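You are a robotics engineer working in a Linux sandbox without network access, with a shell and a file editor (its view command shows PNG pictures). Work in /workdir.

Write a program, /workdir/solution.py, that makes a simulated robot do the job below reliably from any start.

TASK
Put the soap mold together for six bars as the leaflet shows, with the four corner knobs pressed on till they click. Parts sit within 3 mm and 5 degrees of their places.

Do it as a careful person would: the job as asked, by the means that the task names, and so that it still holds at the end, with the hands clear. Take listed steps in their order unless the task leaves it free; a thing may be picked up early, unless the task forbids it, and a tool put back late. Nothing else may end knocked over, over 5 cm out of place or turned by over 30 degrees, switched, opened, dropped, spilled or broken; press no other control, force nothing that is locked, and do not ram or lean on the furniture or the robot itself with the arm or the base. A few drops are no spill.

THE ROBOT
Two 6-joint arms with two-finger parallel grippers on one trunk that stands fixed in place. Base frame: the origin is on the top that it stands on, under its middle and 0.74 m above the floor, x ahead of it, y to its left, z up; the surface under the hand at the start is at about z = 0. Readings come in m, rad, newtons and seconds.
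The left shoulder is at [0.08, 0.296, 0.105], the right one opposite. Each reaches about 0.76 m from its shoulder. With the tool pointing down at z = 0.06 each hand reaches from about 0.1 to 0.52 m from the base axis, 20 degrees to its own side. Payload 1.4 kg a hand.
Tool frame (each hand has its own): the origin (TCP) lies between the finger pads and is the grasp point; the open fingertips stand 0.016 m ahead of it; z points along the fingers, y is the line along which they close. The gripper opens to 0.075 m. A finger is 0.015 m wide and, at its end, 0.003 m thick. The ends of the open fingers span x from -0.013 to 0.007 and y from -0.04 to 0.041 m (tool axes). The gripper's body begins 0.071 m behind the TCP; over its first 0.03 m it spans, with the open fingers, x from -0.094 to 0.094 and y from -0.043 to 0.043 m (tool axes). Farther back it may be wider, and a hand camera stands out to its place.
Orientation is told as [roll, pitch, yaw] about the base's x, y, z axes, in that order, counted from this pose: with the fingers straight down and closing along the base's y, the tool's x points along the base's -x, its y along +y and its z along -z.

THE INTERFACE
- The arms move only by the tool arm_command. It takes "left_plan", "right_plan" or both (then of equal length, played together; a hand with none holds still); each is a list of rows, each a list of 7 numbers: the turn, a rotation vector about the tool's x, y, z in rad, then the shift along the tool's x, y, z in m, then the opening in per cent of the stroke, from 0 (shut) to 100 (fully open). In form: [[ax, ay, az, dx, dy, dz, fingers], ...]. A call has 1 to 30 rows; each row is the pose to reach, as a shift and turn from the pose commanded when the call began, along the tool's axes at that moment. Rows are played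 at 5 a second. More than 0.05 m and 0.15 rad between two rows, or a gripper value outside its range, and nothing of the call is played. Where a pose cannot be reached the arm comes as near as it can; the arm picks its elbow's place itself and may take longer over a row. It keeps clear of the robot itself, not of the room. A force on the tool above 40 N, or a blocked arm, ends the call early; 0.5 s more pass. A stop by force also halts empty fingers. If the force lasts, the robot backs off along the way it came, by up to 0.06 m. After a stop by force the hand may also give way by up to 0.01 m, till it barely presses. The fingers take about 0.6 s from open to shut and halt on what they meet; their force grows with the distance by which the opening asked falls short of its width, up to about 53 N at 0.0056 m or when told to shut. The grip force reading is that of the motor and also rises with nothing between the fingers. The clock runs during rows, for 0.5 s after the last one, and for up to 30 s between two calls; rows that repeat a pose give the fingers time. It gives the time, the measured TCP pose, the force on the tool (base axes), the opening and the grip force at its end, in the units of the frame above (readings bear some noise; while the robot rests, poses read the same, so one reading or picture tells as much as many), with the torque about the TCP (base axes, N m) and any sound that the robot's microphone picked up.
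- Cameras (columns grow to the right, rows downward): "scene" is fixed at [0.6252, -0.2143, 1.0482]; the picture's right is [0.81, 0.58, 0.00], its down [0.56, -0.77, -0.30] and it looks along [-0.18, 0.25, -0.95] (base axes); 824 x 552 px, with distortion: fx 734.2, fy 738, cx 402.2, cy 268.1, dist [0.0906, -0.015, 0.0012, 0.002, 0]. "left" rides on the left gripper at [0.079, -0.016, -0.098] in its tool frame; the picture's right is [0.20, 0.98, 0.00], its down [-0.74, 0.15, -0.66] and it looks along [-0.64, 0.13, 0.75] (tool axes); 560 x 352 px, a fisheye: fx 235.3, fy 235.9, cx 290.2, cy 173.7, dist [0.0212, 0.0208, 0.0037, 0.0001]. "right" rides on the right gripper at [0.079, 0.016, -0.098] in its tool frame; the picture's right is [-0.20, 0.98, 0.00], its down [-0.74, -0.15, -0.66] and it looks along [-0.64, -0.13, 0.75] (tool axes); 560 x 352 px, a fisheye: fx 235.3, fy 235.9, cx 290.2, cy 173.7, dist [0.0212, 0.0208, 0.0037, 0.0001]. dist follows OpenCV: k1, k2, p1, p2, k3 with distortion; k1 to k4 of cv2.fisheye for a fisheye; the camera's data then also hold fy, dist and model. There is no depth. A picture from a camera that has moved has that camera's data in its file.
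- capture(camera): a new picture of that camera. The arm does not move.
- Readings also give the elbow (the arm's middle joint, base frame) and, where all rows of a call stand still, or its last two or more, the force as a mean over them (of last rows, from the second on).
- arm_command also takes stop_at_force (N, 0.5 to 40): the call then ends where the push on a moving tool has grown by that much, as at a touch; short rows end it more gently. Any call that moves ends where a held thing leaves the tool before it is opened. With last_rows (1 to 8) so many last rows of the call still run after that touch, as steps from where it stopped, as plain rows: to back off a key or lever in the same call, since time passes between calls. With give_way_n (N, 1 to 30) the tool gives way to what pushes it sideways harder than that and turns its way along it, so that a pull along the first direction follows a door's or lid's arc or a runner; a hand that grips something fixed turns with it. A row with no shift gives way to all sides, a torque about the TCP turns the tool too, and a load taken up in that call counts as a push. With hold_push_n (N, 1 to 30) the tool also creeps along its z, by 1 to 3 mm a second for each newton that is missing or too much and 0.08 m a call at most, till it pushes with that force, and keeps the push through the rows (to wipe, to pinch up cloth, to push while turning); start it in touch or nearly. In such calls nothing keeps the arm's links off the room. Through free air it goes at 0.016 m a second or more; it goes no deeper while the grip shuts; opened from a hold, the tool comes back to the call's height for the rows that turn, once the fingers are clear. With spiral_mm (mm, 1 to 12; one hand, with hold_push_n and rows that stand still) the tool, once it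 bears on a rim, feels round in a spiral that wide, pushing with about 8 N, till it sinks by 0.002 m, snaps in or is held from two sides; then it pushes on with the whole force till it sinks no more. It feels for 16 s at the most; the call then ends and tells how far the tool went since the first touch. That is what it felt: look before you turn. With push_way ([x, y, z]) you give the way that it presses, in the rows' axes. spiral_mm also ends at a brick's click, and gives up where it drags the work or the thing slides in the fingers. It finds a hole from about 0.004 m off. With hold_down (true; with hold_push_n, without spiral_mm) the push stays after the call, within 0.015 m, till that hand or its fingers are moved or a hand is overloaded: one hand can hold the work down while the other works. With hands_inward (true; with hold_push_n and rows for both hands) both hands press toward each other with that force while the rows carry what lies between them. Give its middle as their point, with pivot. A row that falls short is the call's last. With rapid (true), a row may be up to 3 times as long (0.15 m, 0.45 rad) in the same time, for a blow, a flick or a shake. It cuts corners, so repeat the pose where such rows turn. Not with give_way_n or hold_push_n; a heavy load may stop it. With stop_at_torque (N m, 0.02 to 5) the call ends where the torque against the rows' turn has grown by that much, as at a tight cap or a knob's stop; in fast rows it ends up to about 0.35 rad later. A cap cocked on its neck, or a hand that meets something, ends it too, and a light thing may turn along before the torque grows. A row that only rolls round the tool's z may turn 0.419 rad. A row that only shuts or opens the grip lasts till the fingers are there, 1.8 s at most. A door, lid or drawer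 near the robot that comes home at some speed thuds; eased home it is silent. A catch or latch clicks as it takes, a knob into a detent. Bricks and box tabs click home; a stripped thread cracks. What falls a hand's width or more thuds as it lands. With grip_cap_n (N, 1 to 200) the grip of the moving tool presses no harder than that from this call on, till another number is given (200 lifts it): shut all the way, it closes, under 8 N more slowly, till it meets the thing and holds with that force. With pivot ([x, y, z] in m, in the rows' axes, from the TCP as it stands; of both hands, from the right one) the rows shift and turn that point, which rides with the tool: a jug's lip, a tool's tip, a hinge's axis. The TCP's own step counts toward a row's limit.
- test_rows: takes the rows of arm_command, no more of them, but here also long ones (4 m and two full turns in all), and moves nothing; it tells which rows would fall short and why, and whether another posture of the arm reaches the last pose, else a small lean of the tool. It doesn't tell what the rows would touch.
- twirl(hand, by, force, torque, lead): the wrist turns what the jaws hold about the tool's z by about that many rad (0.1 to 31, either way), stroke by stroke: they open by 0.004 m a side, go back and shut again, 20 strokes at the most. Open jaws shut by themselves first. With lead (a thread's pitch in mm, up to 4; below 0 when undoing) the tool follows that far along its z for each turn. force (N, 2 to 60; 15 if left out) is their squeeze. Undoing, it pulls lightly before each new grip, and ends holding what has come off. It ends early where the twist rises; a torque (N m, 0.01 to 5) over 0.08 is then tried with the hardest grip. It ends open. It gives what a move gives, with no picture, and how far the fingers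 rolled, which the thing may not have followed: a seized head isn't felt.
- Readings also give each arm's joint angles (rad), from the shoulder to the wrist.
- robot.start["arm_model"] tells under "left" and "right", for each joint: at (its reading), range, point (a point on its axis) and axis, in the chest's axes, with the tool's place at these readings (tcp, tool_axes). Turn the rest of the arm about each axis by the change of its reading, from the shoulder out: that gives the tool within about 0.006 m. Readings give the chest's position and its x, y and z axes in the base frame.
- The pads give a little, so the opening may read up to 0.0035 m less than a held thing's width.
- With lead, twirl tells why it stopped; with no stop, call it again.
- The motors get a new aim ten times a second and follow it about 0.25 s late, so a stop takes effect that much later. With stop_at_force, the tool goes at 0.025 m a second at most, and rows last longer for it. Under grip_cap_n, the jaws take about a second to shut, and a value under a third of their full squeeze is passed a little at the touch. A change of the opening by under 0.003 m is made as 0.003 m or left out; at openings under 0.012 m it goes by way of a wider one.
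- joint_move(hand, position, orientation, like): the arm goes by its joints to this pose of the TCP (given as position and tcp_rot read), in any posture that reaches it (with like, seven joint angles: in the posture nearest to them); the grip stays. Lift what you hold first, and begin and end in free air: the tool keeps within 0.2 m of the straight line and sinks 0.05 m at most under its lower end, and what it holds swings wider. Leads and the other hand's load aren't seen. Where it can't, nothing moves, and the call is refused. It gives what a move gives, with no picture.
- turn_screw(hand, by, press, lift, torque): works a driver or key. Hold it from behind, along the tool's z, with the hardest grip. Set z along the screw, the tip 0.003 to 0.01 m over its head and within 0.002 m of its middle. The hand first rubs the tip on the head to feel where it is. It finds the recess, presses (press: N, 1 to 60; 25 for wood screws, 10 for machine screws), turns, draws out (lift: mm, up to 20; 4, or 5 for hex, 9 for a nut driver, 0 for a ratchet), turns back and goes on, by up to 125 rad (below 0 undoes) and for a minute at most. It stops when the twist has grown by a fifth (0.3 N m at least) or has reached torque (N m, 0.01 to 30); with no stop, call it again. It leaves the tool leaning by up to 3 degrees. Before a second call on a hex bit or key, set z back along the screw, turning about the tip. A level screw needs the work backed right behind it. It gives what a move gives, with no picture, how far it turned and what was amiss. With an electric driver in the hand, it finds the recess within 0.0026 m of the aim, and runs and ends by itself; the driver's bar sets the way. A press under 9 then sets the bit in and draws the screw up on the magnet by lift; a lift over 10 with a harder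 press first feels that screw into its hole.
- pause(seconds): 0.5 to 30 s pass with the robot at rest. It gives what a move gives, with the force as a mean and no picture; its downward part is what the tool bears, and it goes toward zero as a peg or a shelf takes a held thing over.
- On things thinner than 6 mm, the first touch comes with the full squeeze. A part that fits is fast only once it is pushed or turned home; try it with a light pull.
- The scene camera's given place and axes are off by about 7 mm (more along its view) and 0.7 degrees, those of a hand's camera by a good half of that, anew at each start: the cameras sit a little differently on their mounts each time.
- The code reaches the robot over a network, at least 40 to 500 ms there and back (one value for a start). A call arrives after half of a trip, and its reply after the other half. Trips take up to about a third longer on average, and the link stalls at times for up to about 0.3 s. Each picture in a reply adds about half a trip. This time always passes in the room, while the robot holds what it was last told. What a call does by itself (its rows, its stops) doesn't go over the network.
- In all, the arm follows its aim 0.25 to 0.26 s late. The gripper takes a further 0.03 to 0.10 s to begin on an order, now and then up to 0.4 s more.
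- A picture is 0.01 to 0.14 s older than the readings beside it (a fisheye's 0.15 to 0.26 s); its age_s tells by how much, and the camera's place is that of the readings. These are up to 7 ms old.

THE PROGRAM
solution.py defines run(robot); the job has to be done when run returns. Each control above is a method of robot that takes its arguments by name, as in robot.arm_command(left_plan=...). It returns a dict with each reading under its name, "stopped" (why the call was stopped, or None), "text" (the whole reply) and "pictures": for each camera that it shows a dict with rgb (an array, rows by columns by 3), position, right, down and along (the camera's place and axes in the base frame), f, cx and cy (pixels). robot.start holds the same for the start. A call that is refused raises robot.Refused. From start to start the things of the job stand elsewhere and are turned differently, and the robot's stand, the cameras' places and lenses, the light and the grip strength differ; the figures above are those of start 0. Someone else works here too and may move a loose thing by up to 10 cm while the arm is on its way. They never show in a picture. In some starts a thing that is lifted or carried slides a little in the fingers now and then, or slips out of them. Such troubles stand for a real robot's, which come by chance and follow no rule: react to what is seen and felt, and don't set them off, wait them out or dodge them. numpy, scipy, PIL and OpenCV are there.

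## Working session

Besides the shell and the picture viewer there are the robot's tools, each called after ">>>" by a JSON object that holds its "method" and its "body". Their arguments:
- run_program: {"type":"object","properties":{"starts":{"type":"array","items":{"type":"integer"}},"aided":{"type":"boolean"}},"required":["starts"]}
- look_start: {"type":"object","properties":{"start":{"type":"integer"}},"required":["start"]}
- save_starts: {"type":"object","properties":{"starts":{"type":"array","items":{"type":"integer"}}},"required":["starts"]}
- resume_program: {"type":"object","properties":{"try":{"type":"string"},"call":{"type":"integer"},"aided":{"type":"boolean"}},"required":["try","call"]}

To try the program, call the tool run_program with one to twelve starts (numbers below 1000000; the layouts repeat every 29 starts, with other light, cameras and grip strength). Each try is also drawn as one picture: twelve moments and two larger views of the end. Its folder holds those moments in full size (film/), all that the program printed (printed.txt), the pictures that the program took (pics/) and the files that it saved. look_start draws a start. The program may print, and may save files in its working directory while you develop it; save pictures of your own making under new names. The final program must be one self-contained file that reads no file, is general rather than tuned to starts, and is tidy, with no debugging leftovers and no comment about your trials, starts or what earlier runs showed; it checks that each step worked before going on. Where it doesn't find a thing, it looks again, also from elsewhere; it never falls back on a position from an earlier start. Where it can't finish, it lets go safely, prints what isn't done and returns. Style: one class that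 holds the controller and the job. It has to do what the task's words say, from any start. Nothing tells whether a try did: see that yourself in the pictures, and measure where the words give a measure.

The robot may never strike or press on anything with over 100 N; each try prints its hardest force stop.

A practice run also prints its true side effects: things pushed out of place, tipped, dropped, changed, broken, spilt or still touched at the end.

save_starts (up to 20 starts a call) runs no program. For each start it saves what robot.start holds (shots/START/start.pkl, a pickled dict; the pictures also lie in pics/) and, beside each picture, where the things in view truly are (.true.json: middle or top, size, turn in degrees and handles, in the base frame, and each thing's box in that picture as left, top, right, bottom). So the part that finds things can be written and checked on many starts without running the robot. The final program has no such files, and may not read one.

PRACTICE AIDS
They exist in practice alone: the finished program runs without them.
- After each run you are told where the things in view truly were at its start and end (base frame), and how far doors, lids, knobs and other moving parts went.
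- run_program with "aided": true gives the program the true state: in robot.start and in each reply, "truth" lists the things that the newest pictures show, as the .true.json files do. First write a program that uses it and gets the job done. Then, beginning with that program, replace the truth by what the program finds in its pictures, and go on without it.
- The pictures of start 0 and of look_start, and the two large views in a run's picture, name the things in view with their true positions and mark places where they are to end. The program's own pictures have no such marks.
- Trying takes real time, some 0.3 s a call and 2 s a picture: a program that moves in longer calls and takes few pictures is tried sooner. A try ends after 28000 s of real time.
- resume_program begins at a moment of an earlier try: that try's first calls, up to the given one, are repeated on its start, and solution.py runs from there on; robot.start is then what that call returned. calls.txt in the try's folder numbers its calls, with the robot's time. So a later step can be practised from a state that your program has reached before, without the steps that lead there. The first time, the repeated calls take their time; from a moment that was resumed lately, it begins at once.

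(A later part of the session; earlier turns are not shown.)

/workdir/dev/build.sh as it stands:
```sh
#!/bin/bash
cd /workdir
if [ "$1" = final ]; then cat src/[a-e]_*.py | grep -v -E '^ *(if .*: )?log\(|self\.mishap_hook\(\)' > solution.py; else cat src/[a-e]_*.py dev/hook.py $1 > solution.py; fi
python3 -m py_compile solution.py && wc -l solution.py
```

```bash
cd /workdir; sed -n 440,500p runs/041_start485/log.txt | grep -v -E "scene:|~~~|down [0-9]|test_rows" | cut -c1-170; dev/build.sh final; cp solution.py /tmp/final_042.py; awk 'length>120' solution.py; grep -n -E "log\(|print\(|open\(|pickle|truth|hook" solution.py; python3 -m pyflakes solution.py 2>&1 | head
```

```text
> withdraw #489 t=941 ['right']
> survey #489 t=941 []
   at base [ 0.435 -0.175] 106 | long board [0.771 0.065] -2 | short board [0.237 0.092] -1 knobs 1
> fit_knob #491 t=952 []
> inspect #491 t=952 ['knob 0']
  #493 t=959 left camera: base=0.82/41 short_board=0.69/280
     rests 0/8:13 88/15:-0 88/15:-0 88/15:-2 88/15:1 88/15:-0 88/15:-2 0/18:15 88/25:-2 88/25:-1 88/25:-0 88/25:-2 88/25:-3 88/25:1 32/15:17 32/15:15
  #493 t=959 left camera: knob_0=0.81/112
     black 0.25
     face 0.98 41.835155 [-0.29  0.27  0.92]
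   knob plan knob 0 0 None [0.118 0.219 0.015] [-0.445  0.295  0.845]
  #495 t=965 left camera: knob_0=0.84/127 base=0.75/92 short_board=0.84/257
     face 0.95 43.40696 [-0.48  0.17  0.86]
> reach_for #495 t=965 ['left', 'knob 0', 0.046, 0.05]
  #497 t=967 left camera: knob_0=0.86/127 base=0.74/92 short_board=0.85/254
  #499 t=969 left camera: knob_0=0.86/137
     reach miss [ 1.1 -0.6 -0.3]
> lay_down #503 t=977 ['left', 'knob 0']
> survey #508 t=988 []
   at base [ 0.435 -0.175] 106 | long board [0.771 0.065] -2 | short board [0.241 0.09 ] -1 knobs 1
> fit_knob #511 t=996 []
> inspect #511 t=996 ['knob 0']
  #513 t=1005 right camera: long_board=0.87/82 short_board=0.78/439
     rests 0/18:35 88/25:3 88/25:5 88/25:14 88/25:13 88/25:5 88/25:4
  #513 t=1005 right camera: knob_0=0.90/128
     black 0.41
     face 0.94 81.16548 [-0.1  -0.67  0.73]
   knob plan knob 0 0.22 right [0.17  0.027 0.019] [-0.001  0.001  1.   ]
> reach_for #513 t=1005 ['right', 'knob 0', 0.046, 0.05]
  #515 t=1008 right camera: knob_0=0.85/127 base=0.78/149 long_board=0.84/174 short_board=0.83/390
  #517 t=1011 right camera: knob_0=0.89/142
     reach miss [ 0.2 -0.7 -0.6]
> put_on #521 t=1018 ['right', 'knob 0']
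  #523 t=1023 right camera: base=0.85/178 long_wall_0=0.92/135 long_divider_2=0.91/123 short_wall_1=0.82/71 cross_divider_2=0.90/81 cross_divider_3=0.85/93
  #526 t=1027 right camera: base=0.81/187 long_wall_0=0.87/137 long_divider_2=0.88/146 short_wall_1=0.87/85 cross_divider_2=0.85/93 cross_divider_3=0.83/113
   aligned [-0.1 -0.3 -0.1  1.3 -0.1 15.4]
   #534 arm_command None ['heard: snap']
   pressed 20 True [ 1.2  0.9 -0.1 -2.7  3.7 -4.7] [-1.1, -1.1, 17.7]
  #538 t=1046 right camera: knob_0=0.91/129 base=0.81/121 long_wall_0=0.90/122 long_divider_2=0.90/121 short_wall_1=0.84/53 cross_divider_2=0.84/98 cross_divider_3=0.87/8
   end knob 0 [ 0.1  0.3 -0.  -0.4  0.1  0.4]
> survey #538 t=1046 []
   at base [ 0.435 -0.175] 106 | long board [0.771 0.065] -2 | short board [0.241 0.09 ] -1 knobs 0
rss 389 calls 540 clock 1053.1 cpu 125.012061671
2211 solution.py
453:            'white': np.clip(np.log(np.minimum(red, grey)), -0.1, 0.5),
455:            'dark': -np.log(np.maximum(red, np.maximum(green, blue)))}
768:        for grade in np.round(np.linspace(np.clip(np.log(sizes.max() / 3.75) / np.log(1.5), 0, 4), 0, 3)):
2186:        print(f"Gave up, as {reason or 'nothing brings the job on'}. Not done: {', '.join(undone)}.")
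2199:                    return print('The mold is put together.')
python3.13: No module named pyflakes
```

>>> {"method": "run_program", "body": {"starts": [488,489,490,491,492,493,494,495,496,497,498,499]}}

```text
start 488: the program ran to its end; ended at 945 s after 469 calls; force stops 0; side effects: none; picture: runs/042_start488/film.png
truly, at the start (base frame, m): soap mold base middle [0.497, 0.051, 0.042], turned -14.0 degrees; long mold wall middle [0.781, 0.019, 0.035], turned -1.0 degrees; short mold wall middle [0.153, 0.138, 0.035], turned 90.0 degrees; cross divider middle [0.257, 0.138, 0.045], turned 90.0 degrees; long mold wall middle [0.783, 0.089, 0.035], turned -1.0 degrees; short mold wall middle [0.205, 0.138, 0.035], turned 90.0 degrees; cross divider middle [0.309, 0.138, 0.045], turned 90.0 degrees; long divider middle [0.784, 0.159, 0.035], turned -1.0 degrees; corner knob middle [0.121, 0.023, 0.019], turned 162.0 degrees; corner knob middle [0.101, 0.171, 0.014], turned -155.0 degrees; corner knob middle [0.285, 0.041, 0.019], turned 0.0 degrees; corner knob middle [0.329, -0.011, 0.019], turned -119.0 degrees; soap mold leaflet middle [0.524, 0.344, 0.133], turned -2.0 degrees; parts board middle [0.225, 0.093, 0.012], turned 0.0 degrees; parts board middle [0.783, 0.084, 0.012], turned -1.0 degrees
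truly, at the end (base frame, m): soap mold base middle [0.395, -0.199, 0.042], turned -33.0 degrees; long mold wall middle [0.365, -0.247, 0.047], turned -33.0 degrees; short mold wall middle [0.319, -0.151, 0.047], turned 57.0 degrees; cross divider middle [0.372, -0.184, 0.057], turned 57.0 degrees; long mold wall middle [0.426, -0.152, 0.047], turned -33.0 degrees; short mold wall middle [0.471, -0.248, 0.047], turned 57.0 degrees; cross divider middle [0.419, -0.216, 0.057], turned 57.0 degrees; long divider middle [0.395, -0.2, 0.047], turned -33.0 degrees; corner knob middle [0.441, -0.295, 0.081], turned 85.0 degrees; corner knob middle [0.501, -0.2, 0.081], turned -58.0 degrees; corner knob middle [0.349, -0.104, 0.081], turned -26.0 degrees; corner knob middle [0.289, -0.198, 0.081], turned -141.0 degrees; parts board middle [0.222, 0.093, 0.012], turned 0.0 degrees; soap mold leaflet middle [0.524, 0.344, 0.133], turned -2.0 degrees
The mold is put together.

start 489: the program ran to its end; ended at 814 s after 412 calls; force stops 0; side effects: none; picture: runs/042_start489/film.png
truly, at the start (base frame, m): soap mold base middle [0.423, 0.22, 0.042], turned -92.0 degrees; long mold wall middle [0.332, -0.087, 0.035], turned -87.0 degrees; short mold wall middle [0.438, 0.547, 0.035], turned 0.0 degrees; cross divider middle [0.438, 0.443, 0.045], turned 0.0 degrees; long mold wall middle [0.402, -0.084, 0.035], turned -87.0 degrees; short mold wall middle [0.438, 0.495, 0.035], turned 0.0 degrees; cross divider middle [0.438, 0.391, 0.045], turned 0.0 degrees; long divider middle [0.472, -0.081, 0.035], turned -87.0 degrees; corner knob middle [0.437, 0.598, 0.015], turned -63.0 degrees; corner knob middle [0.337, 0.535, 0.019], turned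 -29.0 degrees; corner knob middle [0.328, 0.443, 0.019], turned -90.0 degrees; corner knob middle [0.328, 0.391, 0.019], turned -90.0 degrees; teal washcloth middle [0.355, -0.28, 0.023], its own corners [[0.35, -0.289, 0.003], [0.463, -0.302, 0.005], [0.404, -0.333, 0.036], [0.226, -0.307, 0.003]], 26% lying open; parts board middle [0.397, -0.084, 0.012], turned -87.0 degrees; parts board middle [0.393, 0.475, 0.012], turned -90.0 degrees
truly, at the end (base frame, m): soap mold base middle [0.382, 0.189, 0.042], turned -104.0 degrees; long mold wall middle [0.327, 0.204, 0.047], turned -104.0 degrees; short mold wall middle [0.36, 0.102, 0.047], turned -14.0 degrees; cross divider middle [0.375, 0.161, 0.057], turned -14.0 degrees; long mold wall middle [0.437, 0.176, 0.047], turned -104.0 degrees; short mold wall middle [0.404, 0.277, 0.047], turned -14.0 degrees; cross divider middle [0.39, 0.218, 0.057], turned -14.0 degrees; long divider middle [0.383, 0.19, 0.047], turned -104.0 degrees; corner knob middle [0.415, 0.089, 0.081], turned -145.0 degrees; corner knob middle [0.349, 0.29, 0.081], turned -75.0 degrees; corner knob middle [0.306, 0.115, 0.081], turned -165.0 degrees; corner knob middle [0.458, 0.263, 0.081], turned -112.0 degrees; teal washcloth middle [0.354, -0.28, 0.022], its own corners [[0.35, -0.289, 0.003], [0.463, -0.301, 0.006], [0.395, -0.335, 0.031], [0.226, -0.307, 0.003]], 27% lying open; parts board middle [0.393, 0.474, 0.012], turned -90.0 degrees; parts board middle [0.396, -0.084, 0.012], turned -88.0 degrees
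The mold is put together.

start 490: the program ran to its end; ended at 929 s after 472 calls; force stops 0; side effects: none; picture: runs/042_start490/film.png
truly, at the start (base frame, m): soap mold base middle [0.501, 0.08, 0.042], turned -17.0 degrees; long mold wall middle [0.779, 0.04, 0.035], turned -3.0 degrees; short mold wall middle [0.153, 0.138, 0.035], turned 90.0 degrees; cross divider middle [0.257, 0.138, 0.045], turned 90.0 degrees; long mold wall middle [0.783, 0.11, 0.035], turned -3.0 degrees; short mold wall middle [0.205, 0.138, 0.035], turned 90.0 degrees; cross divider middle [0.309, 0.138, 0.045], turned 90.0 degrees; long divider middle [0.787, 0.18, 0.035], turned -3.0 degrees; corner knob middle [0.101, 0.125, 0.015], turned 1.0 degrees; corner knob middle [0.205, 0.028, 0.019], turned 0.0 degrees; corner knob middle [0.257, 0.028, 0.019], turned 0.0 degrees; corner knob middle [0.361, 0.092, 0.014], turned -83.0 degrees; soap mold leaflet middle [0.525, 0.348, 0.133], turned -1.0 degrees; parts board middle [0.225, 0.093, 0.012], turned 0.0 degrees; parts board middle [0.782, 0.105, 0.012], turned -3.0 degrees
truly, at the end (base frame, m): soap mold base middle [0.429, -0.21, 0.042], turned -75.0 degrees; long mold wall middle [0.484, -0.196, 0.047], turned -75.0 degrees; short mold wall middle [0.406, -0.122, 0.047], turned 15.0 degrees; cross divider middle [0.437, -0.239, 0.057], turned 15.0 degrees; long mold wall middle [0.375, -0.225, 0.047], turned -75.0 degrees; short mold wall middle [0.453, -0.297, 0.047], turned 15.0 degrees; cross divider middle [0.422, -0.183, 0.057], turned 15.0 degrees; long divider middle [0.43, -0.211, 0.047], turned -75.0 degrees; corner knob middle [0.398, -0.311, 0.081], turned -127.0 degrees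; corner knob middle [0.507, -0.282, 0.081], turned -74.0 degrees; corner knob middle [0.46, -0.108, 0.081], turned -36.0 degrees; corner knob middle [0.352, -0.137, 0.081], turned 146.0 degrees; parts board middle [0.224, 0.093, 0.012], turned 0.0 degrees; soap mold leaflet middle [0.525, 0.348, 0.133], turned -1.0 degrees
The mold is put together.

start 491: the program ran to its end; ended at 937 s after 477 calls; force stops 0; side effects: none; picture: runs/042_start491/film.png
truly, at the start (base frame, m): soap mold base middle [0.504, 0.017, 0.042], turned -111.0 degrees; long mold wall middle [0.769, 0.04, 0.035], turned 3.0 degrees; short mold wall middle [0.153, 0.138, 0.035], turned 90.0 degrees; cross divider middle [0.257, 0.138, 0.045], turned 90.0 degrees; long mold wall middle [0.765, 0.11, 0.035], turned 3.0 degrees; short mold wall middle [0.205, 0.138, 0.035], turned 90.0 degrees; cross divider middle [0.309, 0.138, 0.045], turned 90.0 degrees; long divider middle [0.762, 0.18, 0.035], turned 3.0 degrees; corner knob middle [0.206, 0.223, 0.014], turned 171.0 degrees; corner knob middle [0.125, 0.012, 0.019], turned 84.0 degrees; corner knob middle [0.102, 0.1, 0.015], turned 71.0 degrees; corner knob middle [0.333, 0.012, 0.019], turned 150.0 degrees; soap mold leaflet middle [0.516, 0.349, 0.133], turned -1.0 degrees; parts board middle [0.225, 0.093, 0.012], turned 0.0 degrees; parts board middle [0.766, 0.105, 0.012], turned 3.0 degrees
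truly, at the end (base frame, m): soap mold base middle [0.421, -0.168, 0.042], turned -34.0 degrees; long mold wall middle [0.389, -0.215, 0.047], turned -34.0 degrees; short mold wall middle [0.346, -0.117, 0.047], turned 56.0 degrees; cross divider middle [0.396, -0.152, 0.057], turned 56.0 degrees; long mold wall middle [0.452, -0.121, 0.047], turned -34.0 degrees; short mold wall middle [0.495, -0.22, 0.047], turned 56.0 degrees; cross divider middle [0.444, -0.185, 0.057], turned 56.0 degrees; long divider middle [0.42, -0.169, 0.047], turned -35.0 degrees; corner knob middle [0.527, -0.173, 0.081], turned -103.0 degrees; corner knob middle [0.315, -0.164, 0.081], turned 34.0 degrees; corner knob middle [0.378, -0.071, 0.081], turned -34.0 degrees; corner knob middle [0.464, -0.265, 0.081], turned 100.0 degrees; parts board middle [0.224, 0.093, 0.012], turned 0.0 degrees; soap mold leaflet middle [0.516, 0.349, 0.133], turned -1.0 degrees
The mold is put together.

start 492: the program ran to its end; ended at 874 s after 468 calls; force stops 0; side effects: none; picture: runs/042_start492/film.png
truly, at the start (base frame, m): soap mold base middle [0.515, 0.019, 0.042], turned 105.0 degrees; long mold wall middle [0.789, 0.024, 0.035], turned 12.0 degrees; short mold wall middle [0.16, 0.139, 0.035], turned 89.0 degrees; cross divider middle [0.263, 0.137, 0.045], turned 89.0 degrees; long mold wall middle [0.774, 0.092, 0.035], turned 12.0 degrees; short mold wall middle [0.212, 0.138, 0.035], turned 89.0 degrees; cross divider middle [0.315, 0.136, 0.045], turned 89.0 degrees; long divider middle [0.76, 0.161, 0.035], turned 12.0 degrees; corner knob middle [0.336, -0.008, 0.019], turned 155.0 degrees; corner knob middle [0.209, 0.028, 0.019], turned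 -1.0 degrees; corner knob middle [0.354, 0.127, 0.015], turned 24.0 degrees; corner knob middle [0.16, 0.222, 0.015], turned -95.0 degrees; soap mold leaflet middle [0.495, 0.343, 0.133], turned 0.0 degrees; parts board middle [0.231, 0.093, 0.012], turned -1.0 degrees; parts board middle [0.776, 0.088, 0.012], turned 12.0 degrees
truly, at the end (base frame, m): soap mold base middle [0.421, -0.184, 0.042], turned 101.0 degrees; long mold wall middle [0.476, -0.174, 0.047], turned -79.0 degrees; short mold wall middle [0.438, -0.273, 0.047], turned 11.0 degrees; cross divider middle [0.427, -0.214, 0.057], turned 11.0 degrees; long mold wall middle [0.366, -0.196, 0.047], turned -79.0 degrees; short mold wall middle [0.403, -0.095, 0.047], turned 11.0 degrees; cross divider middle [0.415, -0.156, 0.057], turned 11.0 degrees; long divider middle [0.421, -0.185, 0.047], turned -79.0 degrees; corner knob middle [0.348, -0.107, 0.081], turned 132.0 degrees; corner knob middle [0.383, -0.283, 0.081], turned -63.0 degrees; corner knob middle [0.493, -0.262, 0.081], turned -66.0 degrees; corner knob middle [0.458, -0.085, 0.081], turned 123.0 degrees; soap mold leaflet middle [0.495, 0.343, 0.133], turned 0.0 degrees; parts board middle [0.23, 0.093, 0.012], turned -1.0 degrees
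The mold is put together.

start 493: the program ran to its end; ended at 901 s after 436 calls; force stops 0; side effects: none; picture: runs/042_start493/film.png
truly, at the start (base frame, m): soap mold base middle [0.538, -0.007, 0.042], turned -95.0 degrees; long mold wall middle [0.779, 0.03, 0.035], turned 2.0 degrees; short mold wall middle [0.157, 0.139, 0.035], turned 86.0 degrees; cross divider middle [0.26, 0.131, 0.045], turned 86.0 degrees; long mold wall middle [0.776, 0.1, 0.035], turned 2.0 degrees; short mold wall middle [0.208, 0.135, 0.035], turned 86.0 degrees; cross divider middle [0.312, 0.127, 0.045], turned 86.0 degrees; long divider middle [0.773, 0.17, 0.035], turned 2.0 degrees; corner knob middle [0.145, -0.006, 0.019], turned 118.0 degrees; corner knob middle [0.2, 0.025, 0.019], turned -4.0 degrees; corner knob middle [0.117, 0.109, 0.019], turned 144.0 degrees; corner knob middle [0.352, 0.142, 0.015], turned 154.0 degrees; soap mold leaflet middle [0.491, 0.348, 0.133], turned 0.0 degrees; parts board middle [0.225, 0.089, 0.012], turned -4.0 degrees; parts board middle [0.776, 0.095, 0.012], turned 2.0 degrees
truly, at the end (base frame, m): soap mold base middle [0.416, -0.183, 0.042], turned -44.0 degrees; long mold wall middle [0.377, -0.223, 0.047], turned -44.0 degrees; short mold wall middle [0.351, -0.121, 0.047], turned 46.0 degrees; cross divider middle [0.396, -0.162, 0.057], turned 46.0 degrees; long mold wall middle [0.455, -0.143, 0.047], turned -44.0 degrees; short mold wall middle [0.48, -0.247, 0.047], turned 46.0 degrees; cross divider middle [0.437, -0.203, 0.057], turned 46.0 degrees; long divider middle [0.416, -0.183, 0.047], turned -44.0 degrees; corner knob middle [0.312, -0.16, 0.081], turned 74.0 degrees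; corner knob middle [0.441, -0.286, 0.081], turned -77.0 degrees; corner knob middle [0.391, -0.08, 0.081], turned 91.0 degrees; corner knob middle [0.519, -0.206, 0.081], turned 62.0 degrees; soap mold leaflet middle [0.491, 0.348, 0.133], turned 0.0 degrees; parts board middle [0.225, 0.089, 0.012], turned -4.0 degrees
The mold is put together.

start 494: the program ran to its end; ended at 963 s after 448 calls; force stops 0; side effects: none; picture: runs/042_start494/film.png
truly, at the start (base frame, m): soap mold base middle [0.506, 0.084, 0.042], turned -62.0 degrees; long mold wall middle [0.765, 0.02, 0.035], turned -3.0 degrees; short mold wall middle [0.153, 0.138, 0.035], turned 90.0 degrees; cross divider middle [0.257, 0.138, 0.045], turned 90.0 degrees; long mold wall middle [0.768, 0.09, 0.035], turned -3.0 degrees; short mold wall middle [0.205, 0.138, 0.035], turned 90.0 degrees; cross divider middle [0.309, 0.138, 0.045], turned 90.0 degrees; long divider middle [0.772, 0.16, 0.035], turned -3.0 degrees; corner knob middle [0.165, 0.222, 0.015], turned 2.0 degrees; corner knob middle [0.153, -0.011, 0.019], turned -68.0 degrees; corner knob middle [0.337, 0.031, 0.019], turned -60.0 degrees; corner knob middle [0.191, 0.05, 0.019], turned -138.0 degrees; soap mold leaflet middle [0.47, 0.344, 0.133], turned 0.0 degrees; parts board middle [0.225, 0.093, 0.012], turned 0.0 degrees; parts board middle [0.768, 0.085, 0.012], turned -3.0 degrees
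truly, at the end (base frame, m): soap mold base middle [0.439, -0.195, 0.042], turned -53.0 degrees; long mold wall middle [0.484, -0.161, 0.047], turned -53.0 degrees; short mold wall middle [0.384, -0.122, 0.047], turned 37.0 degrees; cross divider middle [0.422, -0.171, 0.057], turned 37.0 degrees; long mold wall middle [0.393, -0.228, 0.047], turned -53.0 degrees; short mold wall middle [0.492, -0.268, 0.047], turned 36.0 degrees; cross divider middle [0.455, -0.219, 0.057], turned 36.0 degrees; long divider middle [0.438, -0.195, 0.047], turned -54.0 degrees; corner knob middle [0.537, -0.234, 0.081], turned -166.0 degrees; corner knob middle [0.34, -0.156, 0.081], turned -117.0 degrees; corner knob middle [0.43, -0.089, 0.081], turned -111.0 degrees; corner knob middle [0.447, -0.3, 0.081], turned 156.0 degrees; soap mold leaflet middle [0.47, 0.344, 0.133], turned 0.0 degrees; parts board middle [0.224, 0.093, 0.012], turned 0.0 degrees
The mold is put together.

start 495: the program ran to its end; ended at 706 s after 384 calls; force stops 0; side effects: none; picture: runs/042_start495/film.png
truly, at the start (base frame, m): soap mold base middle [0.32, 0.205, 0.042], turned -1.0 degrees; long mold wall middle [0.338, -0.102, 0.035], turned -91.0 degrees; short mold wall middle [0.438, 0.547, 0.035], turned 0.0 degrees; cross divider middle [0.438, 0.443, 0.045], turned 0.0 degrees; long mold wall middle [0.408, -0.103, 0.035], turned -91.0 degrees; short mold wall middle [0.438, 0.495, 0.035], turned 0.0 degrees; cross divider middle [0.438, 0.391, 0.045], turned 0.0 degrees; long divider middle [0.478, -0.105, 0.035], turned -91.0 degrees; corner knob middle [0.31, 0.58, 0.019], turned -180.0 degrees; corner knob middle [0.328, 0.495, 0.019], turned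 -90.0 degrees; corner knob middle [0.308, 0.372, 0.019], turned 5.0 degrees; corner knob middle [0.353, 0.352, 0.015], turned 112.0 degrees; teal washcloth middle [0.355, -0.28, 0.023], its own corners [[0.35, -0.289, 0.003], [0.463, -0.302, 0.005], [0.404, -0.333, 0.036], [0.226, -0.307, 0.003]], 26% lying open; parts board middle [0.403, -0.103, 0.012], turned -91.0 degrees; parts board middle [0.393, 0.475, 0.012], turned -90.0 degrees
truly, at the end (base frame, m): soap mold base middle [0.293, 0.191, 0.042], turned 12.0 degrees; long mold wall middle [0.305, 0.137, 0.047], turned 12.0 degrees; short mold wall middle [0.382, 0.21, 0.047], turned -78.0 degrees; cross divider middle [0.322, 0.198, 0.057], turned -78.0 degrees; long mold wall middle [0.282, 0.246, 0.047], turned 12.0 degrees; short mold wall middle [0.205, 0.173, 0.047], turned -78.0 degrees; cross divider middle [0.265, 0.186, 0.057], turned -78.0 degrees; long divider middle [0.294, 0.191, 0.047], turned 12.0 degrees; corner knob middle [0.37, 0.265, 0.081], turned 127.0 degrees; corner knob middle [0.393, 0.155, 0.081], turned -145.0 degrees; corner knob middle [0.194, 0.228, 0.081], turned -1.0 degrees; corner knob middle [0.217, 0.118, 0.081], turned 39.0 degrees; teal washcloth middle [0.355, -0.28, 0.023], its own corners [[0.35, -0.289, 0.003], [0.463, -0.302, 0.005], [0.404, -0.333, 0.036], [0.226, -0.307, 0.003]], 26% lying open; parts board middle [0.393, 0.474, 0.012], turned -90.0 degrees; parts board middle [0.403, -0.103, 0.012], turned -91.0 degrees
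The mold is put together.

start 496: the program ran to its end; ended at 996 s after 474 calls; force stops 0; side effects: none; picture: runs/042_start496/film.png
truly, at the start (base frame, m): soap mold base middle [0.486, 0.03, 0.042], turned -173.0 degrees; long mold wall middle [0.78, 0.02, 0.035], turned 12.0 degrees; short mold wall middle [0.153, 0.138, 0.035], turned 90.0 degrees; cross divider middle [0.257, 0.138, 0.045], turned 90.0 degrees; long mold wall middle [0.765, 0.088, 0.035], turned 12.0 degrees; short mold wall middle [0.205, 0.138, 0.035], turned 90.0 degrees; cross divider middle [0.309, 0.138, 0.045], turned 90.0 degrees; long divider middle [0.751, 0.157, 0.035], turned 12.0 degrees; corner knob middle [0.094, 0.158, 0.009], turned 162.0 degrees; corner knob middle [0.101, 0.077, 0.014], turned -115.0 degrees; corner knob middle [0.122, 0.009, 0.019], turned -9.0 degrees; corner knob middle [0.309, 0.028, 0.019], turned 0.0 degrees; soap mold leaflet middle [0.521, 0.348, 0.133], turned 0.0 degrees; parts board middle [0.225, 0.093, 0.012], turned 0.0 degrees; parts board middle [0.766, 0.084, 0.012], turned 12.0 degrees
truly, at the end (base frame, m): soap mold base middle [0.422, -0.166, 0.042], turned 153.0 degrees; long mold wall middle [0.397, -0.216, 0.047], turned -27.0 degrees; short mold wall middle [0.341, -0.125, 0.047], turned 63.0 degrees; cross divider middle [0.396, -0.154, 0.057], turned 63.0 degrees; long mold wall middle [0.447, -0.115, 0.047], turned -27.0 degrees; short mold wall middle [0.503, -0.206, 0.047], turned 63.0 degrees; cross divider middle [0.448, -0.18, 0.057], turned 64.0 degrees; long divider middle [0.422, -0.166, 0.047], turned -26.0 degrees; corner knob middle [0.527, -0.156, 0.081], turned 1.0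 degrees; corner knob middle [0.477, -0.256, 0.081], turned 2.0 degrees; corner knob middle [0.316, -0.175, 0.081], turned -58.0 degrees; corner knob middle [0.367, -0.075, 0.081], turned -16.0 degrees; parts board middle [0.223, 0.093, 0.012], turned 0.0 degrees; soap mold leaflet middle [0.521, 0.348, 0.133], turned 0.0 degrees
The mold is put together.

start 497: the program ran to its end; ended at 617 s after 221 calls; force stops 0; side effects: none; picture: runs/042_start497/film.png
truly, at the start (base frame, m): soap mold base middle [0.539, 0.015, 0.042], turned -109.0 degrees; long mold wall middle [0.775, 0.028, 0.035], turned 0.0 degrees; short mold wall middle [0.153, 0.138, 0.035], turned 90.0 degrees; cross divider middle [0.257, 0.138, 0.045], turned 90.0 degrees; long mold wall middle [0.775, 0.098, 0.035], turned 0.0 degrees; short mold wall middle [0.205, 0.138, 0.035], turned 90.0 degrees; cross divider middle [0.309, 0.138, 0.045], turned 90.0 degrees; long divider middle [0.775, 0.168, 0.035], turned 0.0 degrees; corner knob middle [0.347, 0.076, 0.016], turned -94.0 degrees; corner knob middle [0.35, 0.172, 0.014], turned 63.0 degrees; corner knob middle [0.203, 0.035, 0.019], turned -15.0 degrees; corner knob middle [0.103, 0.157, 0.015], turned -118.0 degrees; soap mold leaflet middle [0.455, 0.337, 0.133], turned -2.0 degrees; parts board middle [0.225, 0.093, 0.012], turned 0.0 degrees; parts board middle [0.775, 0.093, 0.012], turned 0.0 degrees
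truly, at the end (base frame, m): soap mold base middle [0.429, -0.162, 0.042], turned -70.0 degrees; long mold wall middle [0.622, 0.024, 0.035], turned 3.0 degrees; short mold wall middle [0.152, 0.138, 0.035], turned 89.0 degrees; cross divider middle [0.256, 0.137, 0.045], turned 89.0 degrees; long mold wall middle [0.255, -0.283, 0.025], turned -90.0 degrees; short mold wall middle [0.204, 0.138, 0.035], turned 89.0 degrees; cross divider middle [0.308, 0.137, 0.045], turned 90.0 degrees; long divider middle [0.617, 0.164, 0.035], turned 2.0 degrees; corner knob middle [0.346, 0.076, 0.015], turned -95.0 degrees; corner knob middle [0.35, 0.171, 0.014], turned 64.0 degrees; corner knob middle [0.201, 0.035, 0.019], turned -16.0 degrees; corner knob middle [0.102, 0.157, 0.015], turned -117.0 degrees; soap mold leaflet middle [0.455, 0.337, 0.133], turned -2.0 degrees; parts board middle [0.224, 0.093, 0.012], turned -1.0 degrees
Gave up, as the long wall 1 cannot be found. Not done: a long wall is not in place, a long wall is not in place, a short wall is not in place, a short wall is not in place, a long divider is not in place, a cross divider is not in place, a cross divider is not in place, a knob is not in place, a knob is not in place, a knob is not in place, a knob is not in place, the long board is not back in its place.

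start 498: the program ran to its end; ended at 815 s after 441 calls; force stops 0; side effects: none; picture: runs/042_start498/film.png
truly, at the start (base frame, m): soap mold base middle [0.5, 0.048, 0.042], turned -160.0 degrees; long mold wall middle [0.766, 0.026, 0.035], turned 2.0 degrees; short mold wall middle [0.128, 0.111, 0.035], turned 100.0 degrees; cross divider middle [0.23, 0.13, 0.045], turned 100.0 degrees; long mold wall middle [0.763, 0.096, 0.035], turned 2.0 degrees; short mold wall middle [0.179, 0.12, 0.035], turned 100.0 degrees; cross divider middle [0.281, 0.139, 0.045], turned 100.0 degrees; long divider middle [0.761, 0.166, 0.035], turned 2.0 degrees; corner knob middle [0.16, 0.035, 0.019], turned -56.0 degrees; corner knob middle [0.237, 0.033, 0.019], turned 63.0 degrees; corner knob middle [0.104, 0.048, 0.019], turned -55.0 degrees; corner knob middle [0.301, 0.031, 0.019], turned 10.0 degrees; soap mold leaflet middle [0.443, 0.35, 0.133], turned 1.0 degrees; parts board middle [0.207, 0.08, 0.012], turned 10.0 degrees
truly, at the end (base frame, m): soap mold base middle [0.427, -0.164, 0.042], turned 138.0 degrees; long mold wall middle [0.389, -0.206, 0.047], turned -42.0 degrees; short mold wall middle [0.36, -0.103, 0.047], turned 48.0 degrees; cross divider middle [0.405, -0.144, 0.057], turned 48.0 degrees; long mold wall middle [0.465, -0.122, 0.047], turned -42.0 degrees; short mold wall middle [0.494, -0.226, 0.047], turned 48.0 degrees; cross divider middle [0.449, -0.184, 0.057], turned 48.0 degrees; long divider middle [0.427, -0.165, 0.047], turned -42.0 degrees; corner knob middle [0.323, -0.145, 0.081], turned -97.0 degrees; corner knob middle [0.398, -0.062, 0.081], turned 29.0 degrees; corner knob middle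 [0.456, -0.266, 0.081], turned -135.0 degrees; corner knob middle [0.531, -0.183, 0.081], turned -18.0 degrees; soap mold leaflet middle [0.443, 0.35, 0.133], turned 1.0 degrees; parts board middle [0.207, 0.08, 0.012], turned 10.0 degrees
The mold is put together.

start 499: the program ran to its end; ended at 867 s after 449 calls; force stops 0; side effects: none; picture: runs/042_start499/film.png
truly, at the start (base frame, m): soap mold base middle [0.517, 0.041, 0.042], turned 123.0 degrees; long mold wall middle [0.781, 0.024, 0.035], turned -5.0 degrees; short mold wall middle [0.154, 0.134, 0.035], turned 93.0 degrees; cross divider middle [0.258, 0.141, 0.045], turned 93.0 degrees; long mold wall middle [0.787, 0.094, 0.035], turned -5.0 degrees; short mold wall middle [0.206, 0.138, 0.035], turned 93.0 degrees; cross divider middle [0.31, 0.144, 0.045], turned 93.0 degrees; long divider middle [0.793, 0.164, 0.035], turned -5.0 degrees; corner knob middle [0.195, 0.046, 0.019], turned -15.0 degrees; corner knob middle [0.109, 0.034, 0.015], turned 91.0 degrees; corner knob middle [0.265, 0.031, 0.019], turned 3.0 degrees; corner knob middle [0.359, 0.214, 0.014], turned -83.0 degrees; soap mold leaflet middle [0.456, 0.347, 0.133], turned -1.0 degrees; parts board middle [0.229, 0.094, 0.012], turned 3.0 degrees
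truly, at the end (base frame, m): soap mold base middle [0.468, -0.167, 0.042], turned 125.0 degrees; long mold wall middle [0.422, -0.198, 0.047], turned -55.0 degrees; short mold wall middle [0.417, -0.092, 0.047], turned 35.0 degrees; cross divider middle [0.452, -0.142, 0.057], turned 34.0 degrees; long mold wall middle [0.514, -0.135, 0.047], turned -56.0 degrees; short mold wall middle [0.519, -0.242, 0.047], turned 35.0 degrees; cross divider middle [0.485, -0.191, 0.057], turned 35.0 degrees; long divider middle [0.469, -0.167, 0.047], turned -56.0 degrees; corner knob middle [0.371, -0.125, 0.081], turned -50.0 degrees; corner knob middle [0.473, -0.273, 0.081], turned 2.0 degrees; corner knob middle [0.464, -0.061, 0.081], turned -26.0 degrees; corner knob middle [0.566, -0.209, 0.081], turned -175.0 degrees; soap mold leaflet middle [0.456, 0.347, 0.133], turned -1.0 degrees; parts board middle [0.229, 0.094, 0.012], turned 3.0 degrees
The mold is put together.
```

```bash
cd /workdir; ls runs/042_start497/pics | grep png | tr '\n' ' '; echo; cut -c1-110 runs/042_start497/calls.txt | awk 'NR>55' | grep -v "arm_command$" | head -90 | tr '\n' ';'; cat dev/tile.py
```

```text
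000_left.png 000_right.png 000_scene.png 004_left.png 008_right.png 009_scene.png 010_scene.png 013_left.png 015_left.png 028_scene.png 031_right.png 033_right.png 046_scene.png 049_left.png 051_left.png 057_left.png 060_left.png 062_left.png 065_left.png 067_left.png 075_scene.png 078_left.png 080_left.png 088_left.png 092_left.png 096_right.png 100_scene.png 102_left.png 105_right.png 107_right.png 111_scene.png 113_left.png 116_right.png 120_scene.png 122_left.png 125_right.png 127_right.png 136_right.png 142_scene.png 144_right.png 146_left.png 149_left.png 157_left.png 161_scene.png 163_left.png 166_left.png 174_left.png 177_left.png 181_left.png 184_left.png 190_left.png 195_left.png 199_left.png 203_left.png 206_left.png 209_left.png 218_left.png 221_left.png 224_left.png 228_left.png 230_right.png 232_right.png 235_scene.png 243_scene.png 245_right.png 247_scene.png 249_right.png 251_scene.png 253_right.png 255_scene.png 257_right.png 
58 144.8 s capture;60 153.3 s capture;62 155.8 s capture;69 166.7 s capture;72 176.2 s capture;75 185.3 s capture;78 198.3 s capture;80 205.5 s capture;82 211.2 s capture;84 214.8 s capture;87 225.6 s capture;89 233.3 s capture;91 240.4 s capture;94 253.4 s capture;96 260.6 s capture;98 268.3 s capture;100 272.4 s capture;108 285.3 s capture;113 303.7 s capture;115 311.1 s capture;117 319.4 s capture;119 322.6 s capture;127 334.8 s capture;130 347.3 s capture;132 355.4 s capture;135 359.5 s capture;142 373.8 s capture;145 382.6 s capture;148 391.5 s capture;151 395.7 s capture;157 408.5 s capture;161 420.1 s capture;165 431.7 s capture;168 440.6 s capture;171 449.3 s capture;174 454.1 s capture;182 469.6 s capture;185 478.4 s capture;188 487.5 s capture;191 496.9 s capture;193 503.1 s capture;195 506.5 s capture;198 516.9 s capture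;206 543.7 s capture;208 552.7 s capture;210 562.2 s capture;212 571.2 s capture;214 580.0 s capture;216 589.6 s capture;218 598.9 s capture;220 608.3 s capture;import cv2,glob,numpy as np,sys
def tile(files,cols,size):
    ims=[]
    for x in files:
        im=cv2.resize(cv2.imread(x),size,interpolation=cv2.INTER_AREA);cv2.putText(im,x.split('/')[-1][:-4],(4,16),0,.55,(0,0,255),2);ims.append(im)
    while len(ims)%cols: ims.append(0*ims[0])
    return np.vstack([np.hstack(ims[i:i+cols]) for i in range(0,len(ims),cols)])
if __name__=='__main__':
    run,cam,a,b,cols,out=sys.argv[1:7]
    f=[x for x in sorted(glob.glob(f'/workdir/runs/{run}/pics/*_{cam}.png')) if int(a)<=int(x.split('/')[-1][:3])<=int(b)]
    w=1800//int(cols);cv2.imwrite(out,tile(f,int(cols),(w,w*352//560)));print(len(f))
```

View /workdir/runs/042_start497/film.png

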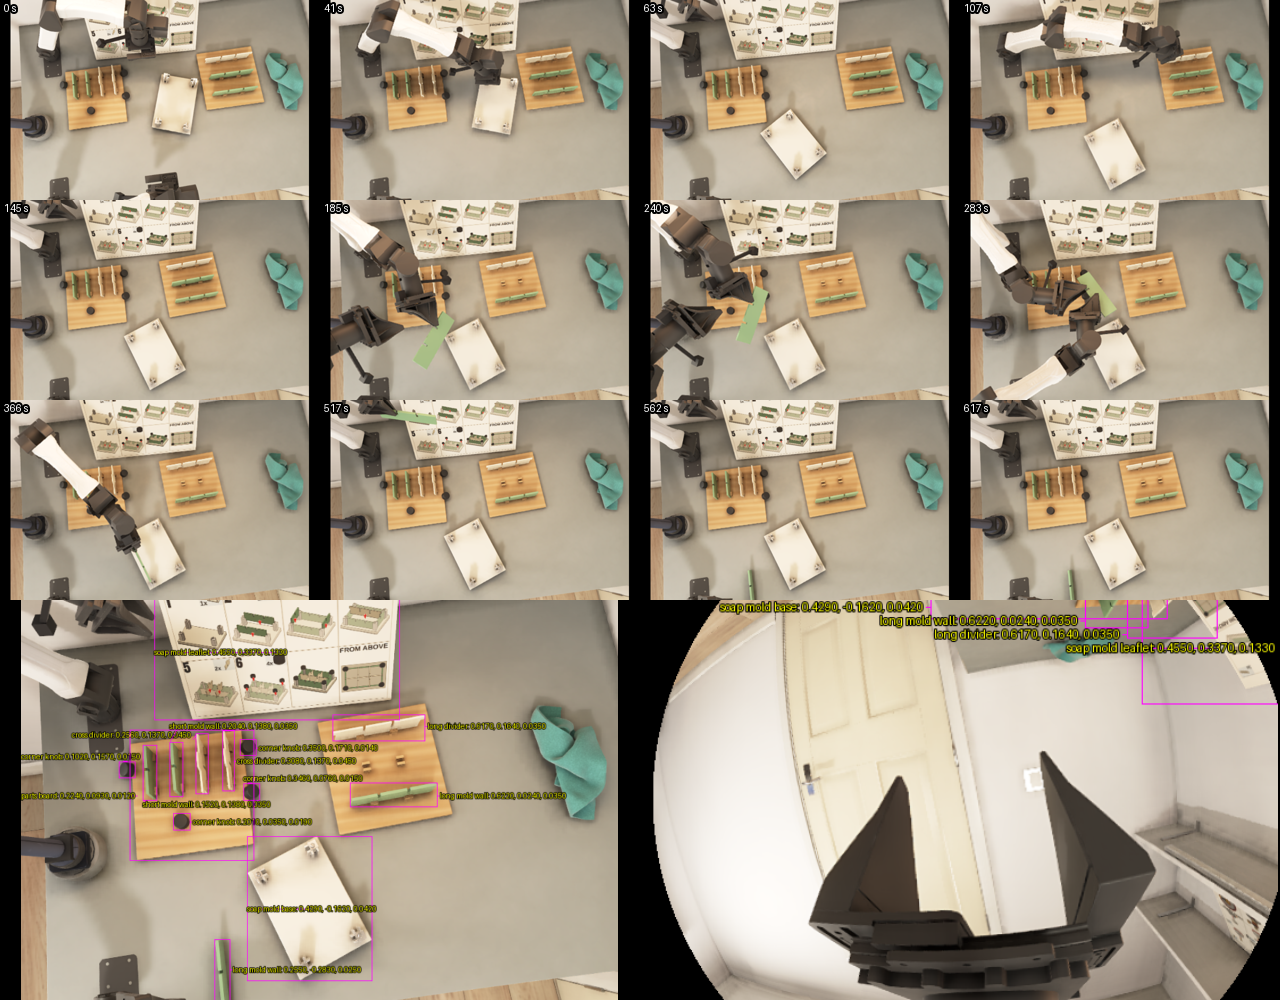

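```bash
cd /workdir; ls; wc -l src/*.py; cmp solution.py /tmp/final_042.py && echo same; ls runs | tail -15; cat runs/042_start497/printed.txt | head -30
```

```text
__pycache__
dev
pics
runs
shots
solution.py
src
start0
   581 src/a_head.py
   508 src/b_see.py
   365 src/c_move.py
   772 src/d_job.py
     4 src/e_tail.py
  2230 total
same
041_start485
041_start486
041_start487
042_start488
042_start489
042_start490
042_start491
042_start492
042_start493
042_start494
042_start495
042_start496
042_start497
042_start498
042_start499
Gave up, as the long wall 1 cannot be found. Not done: a long wall is not in place, a long wall is not in place, a short wall is not in place, a short wall is not in place, a long divider is not in place, a cross divider is not in place, a cross divider is not in place, a knob is not in place, a knob is not in place, a knob is not in place, a knob is not in place, the long board is not back in its place.
```

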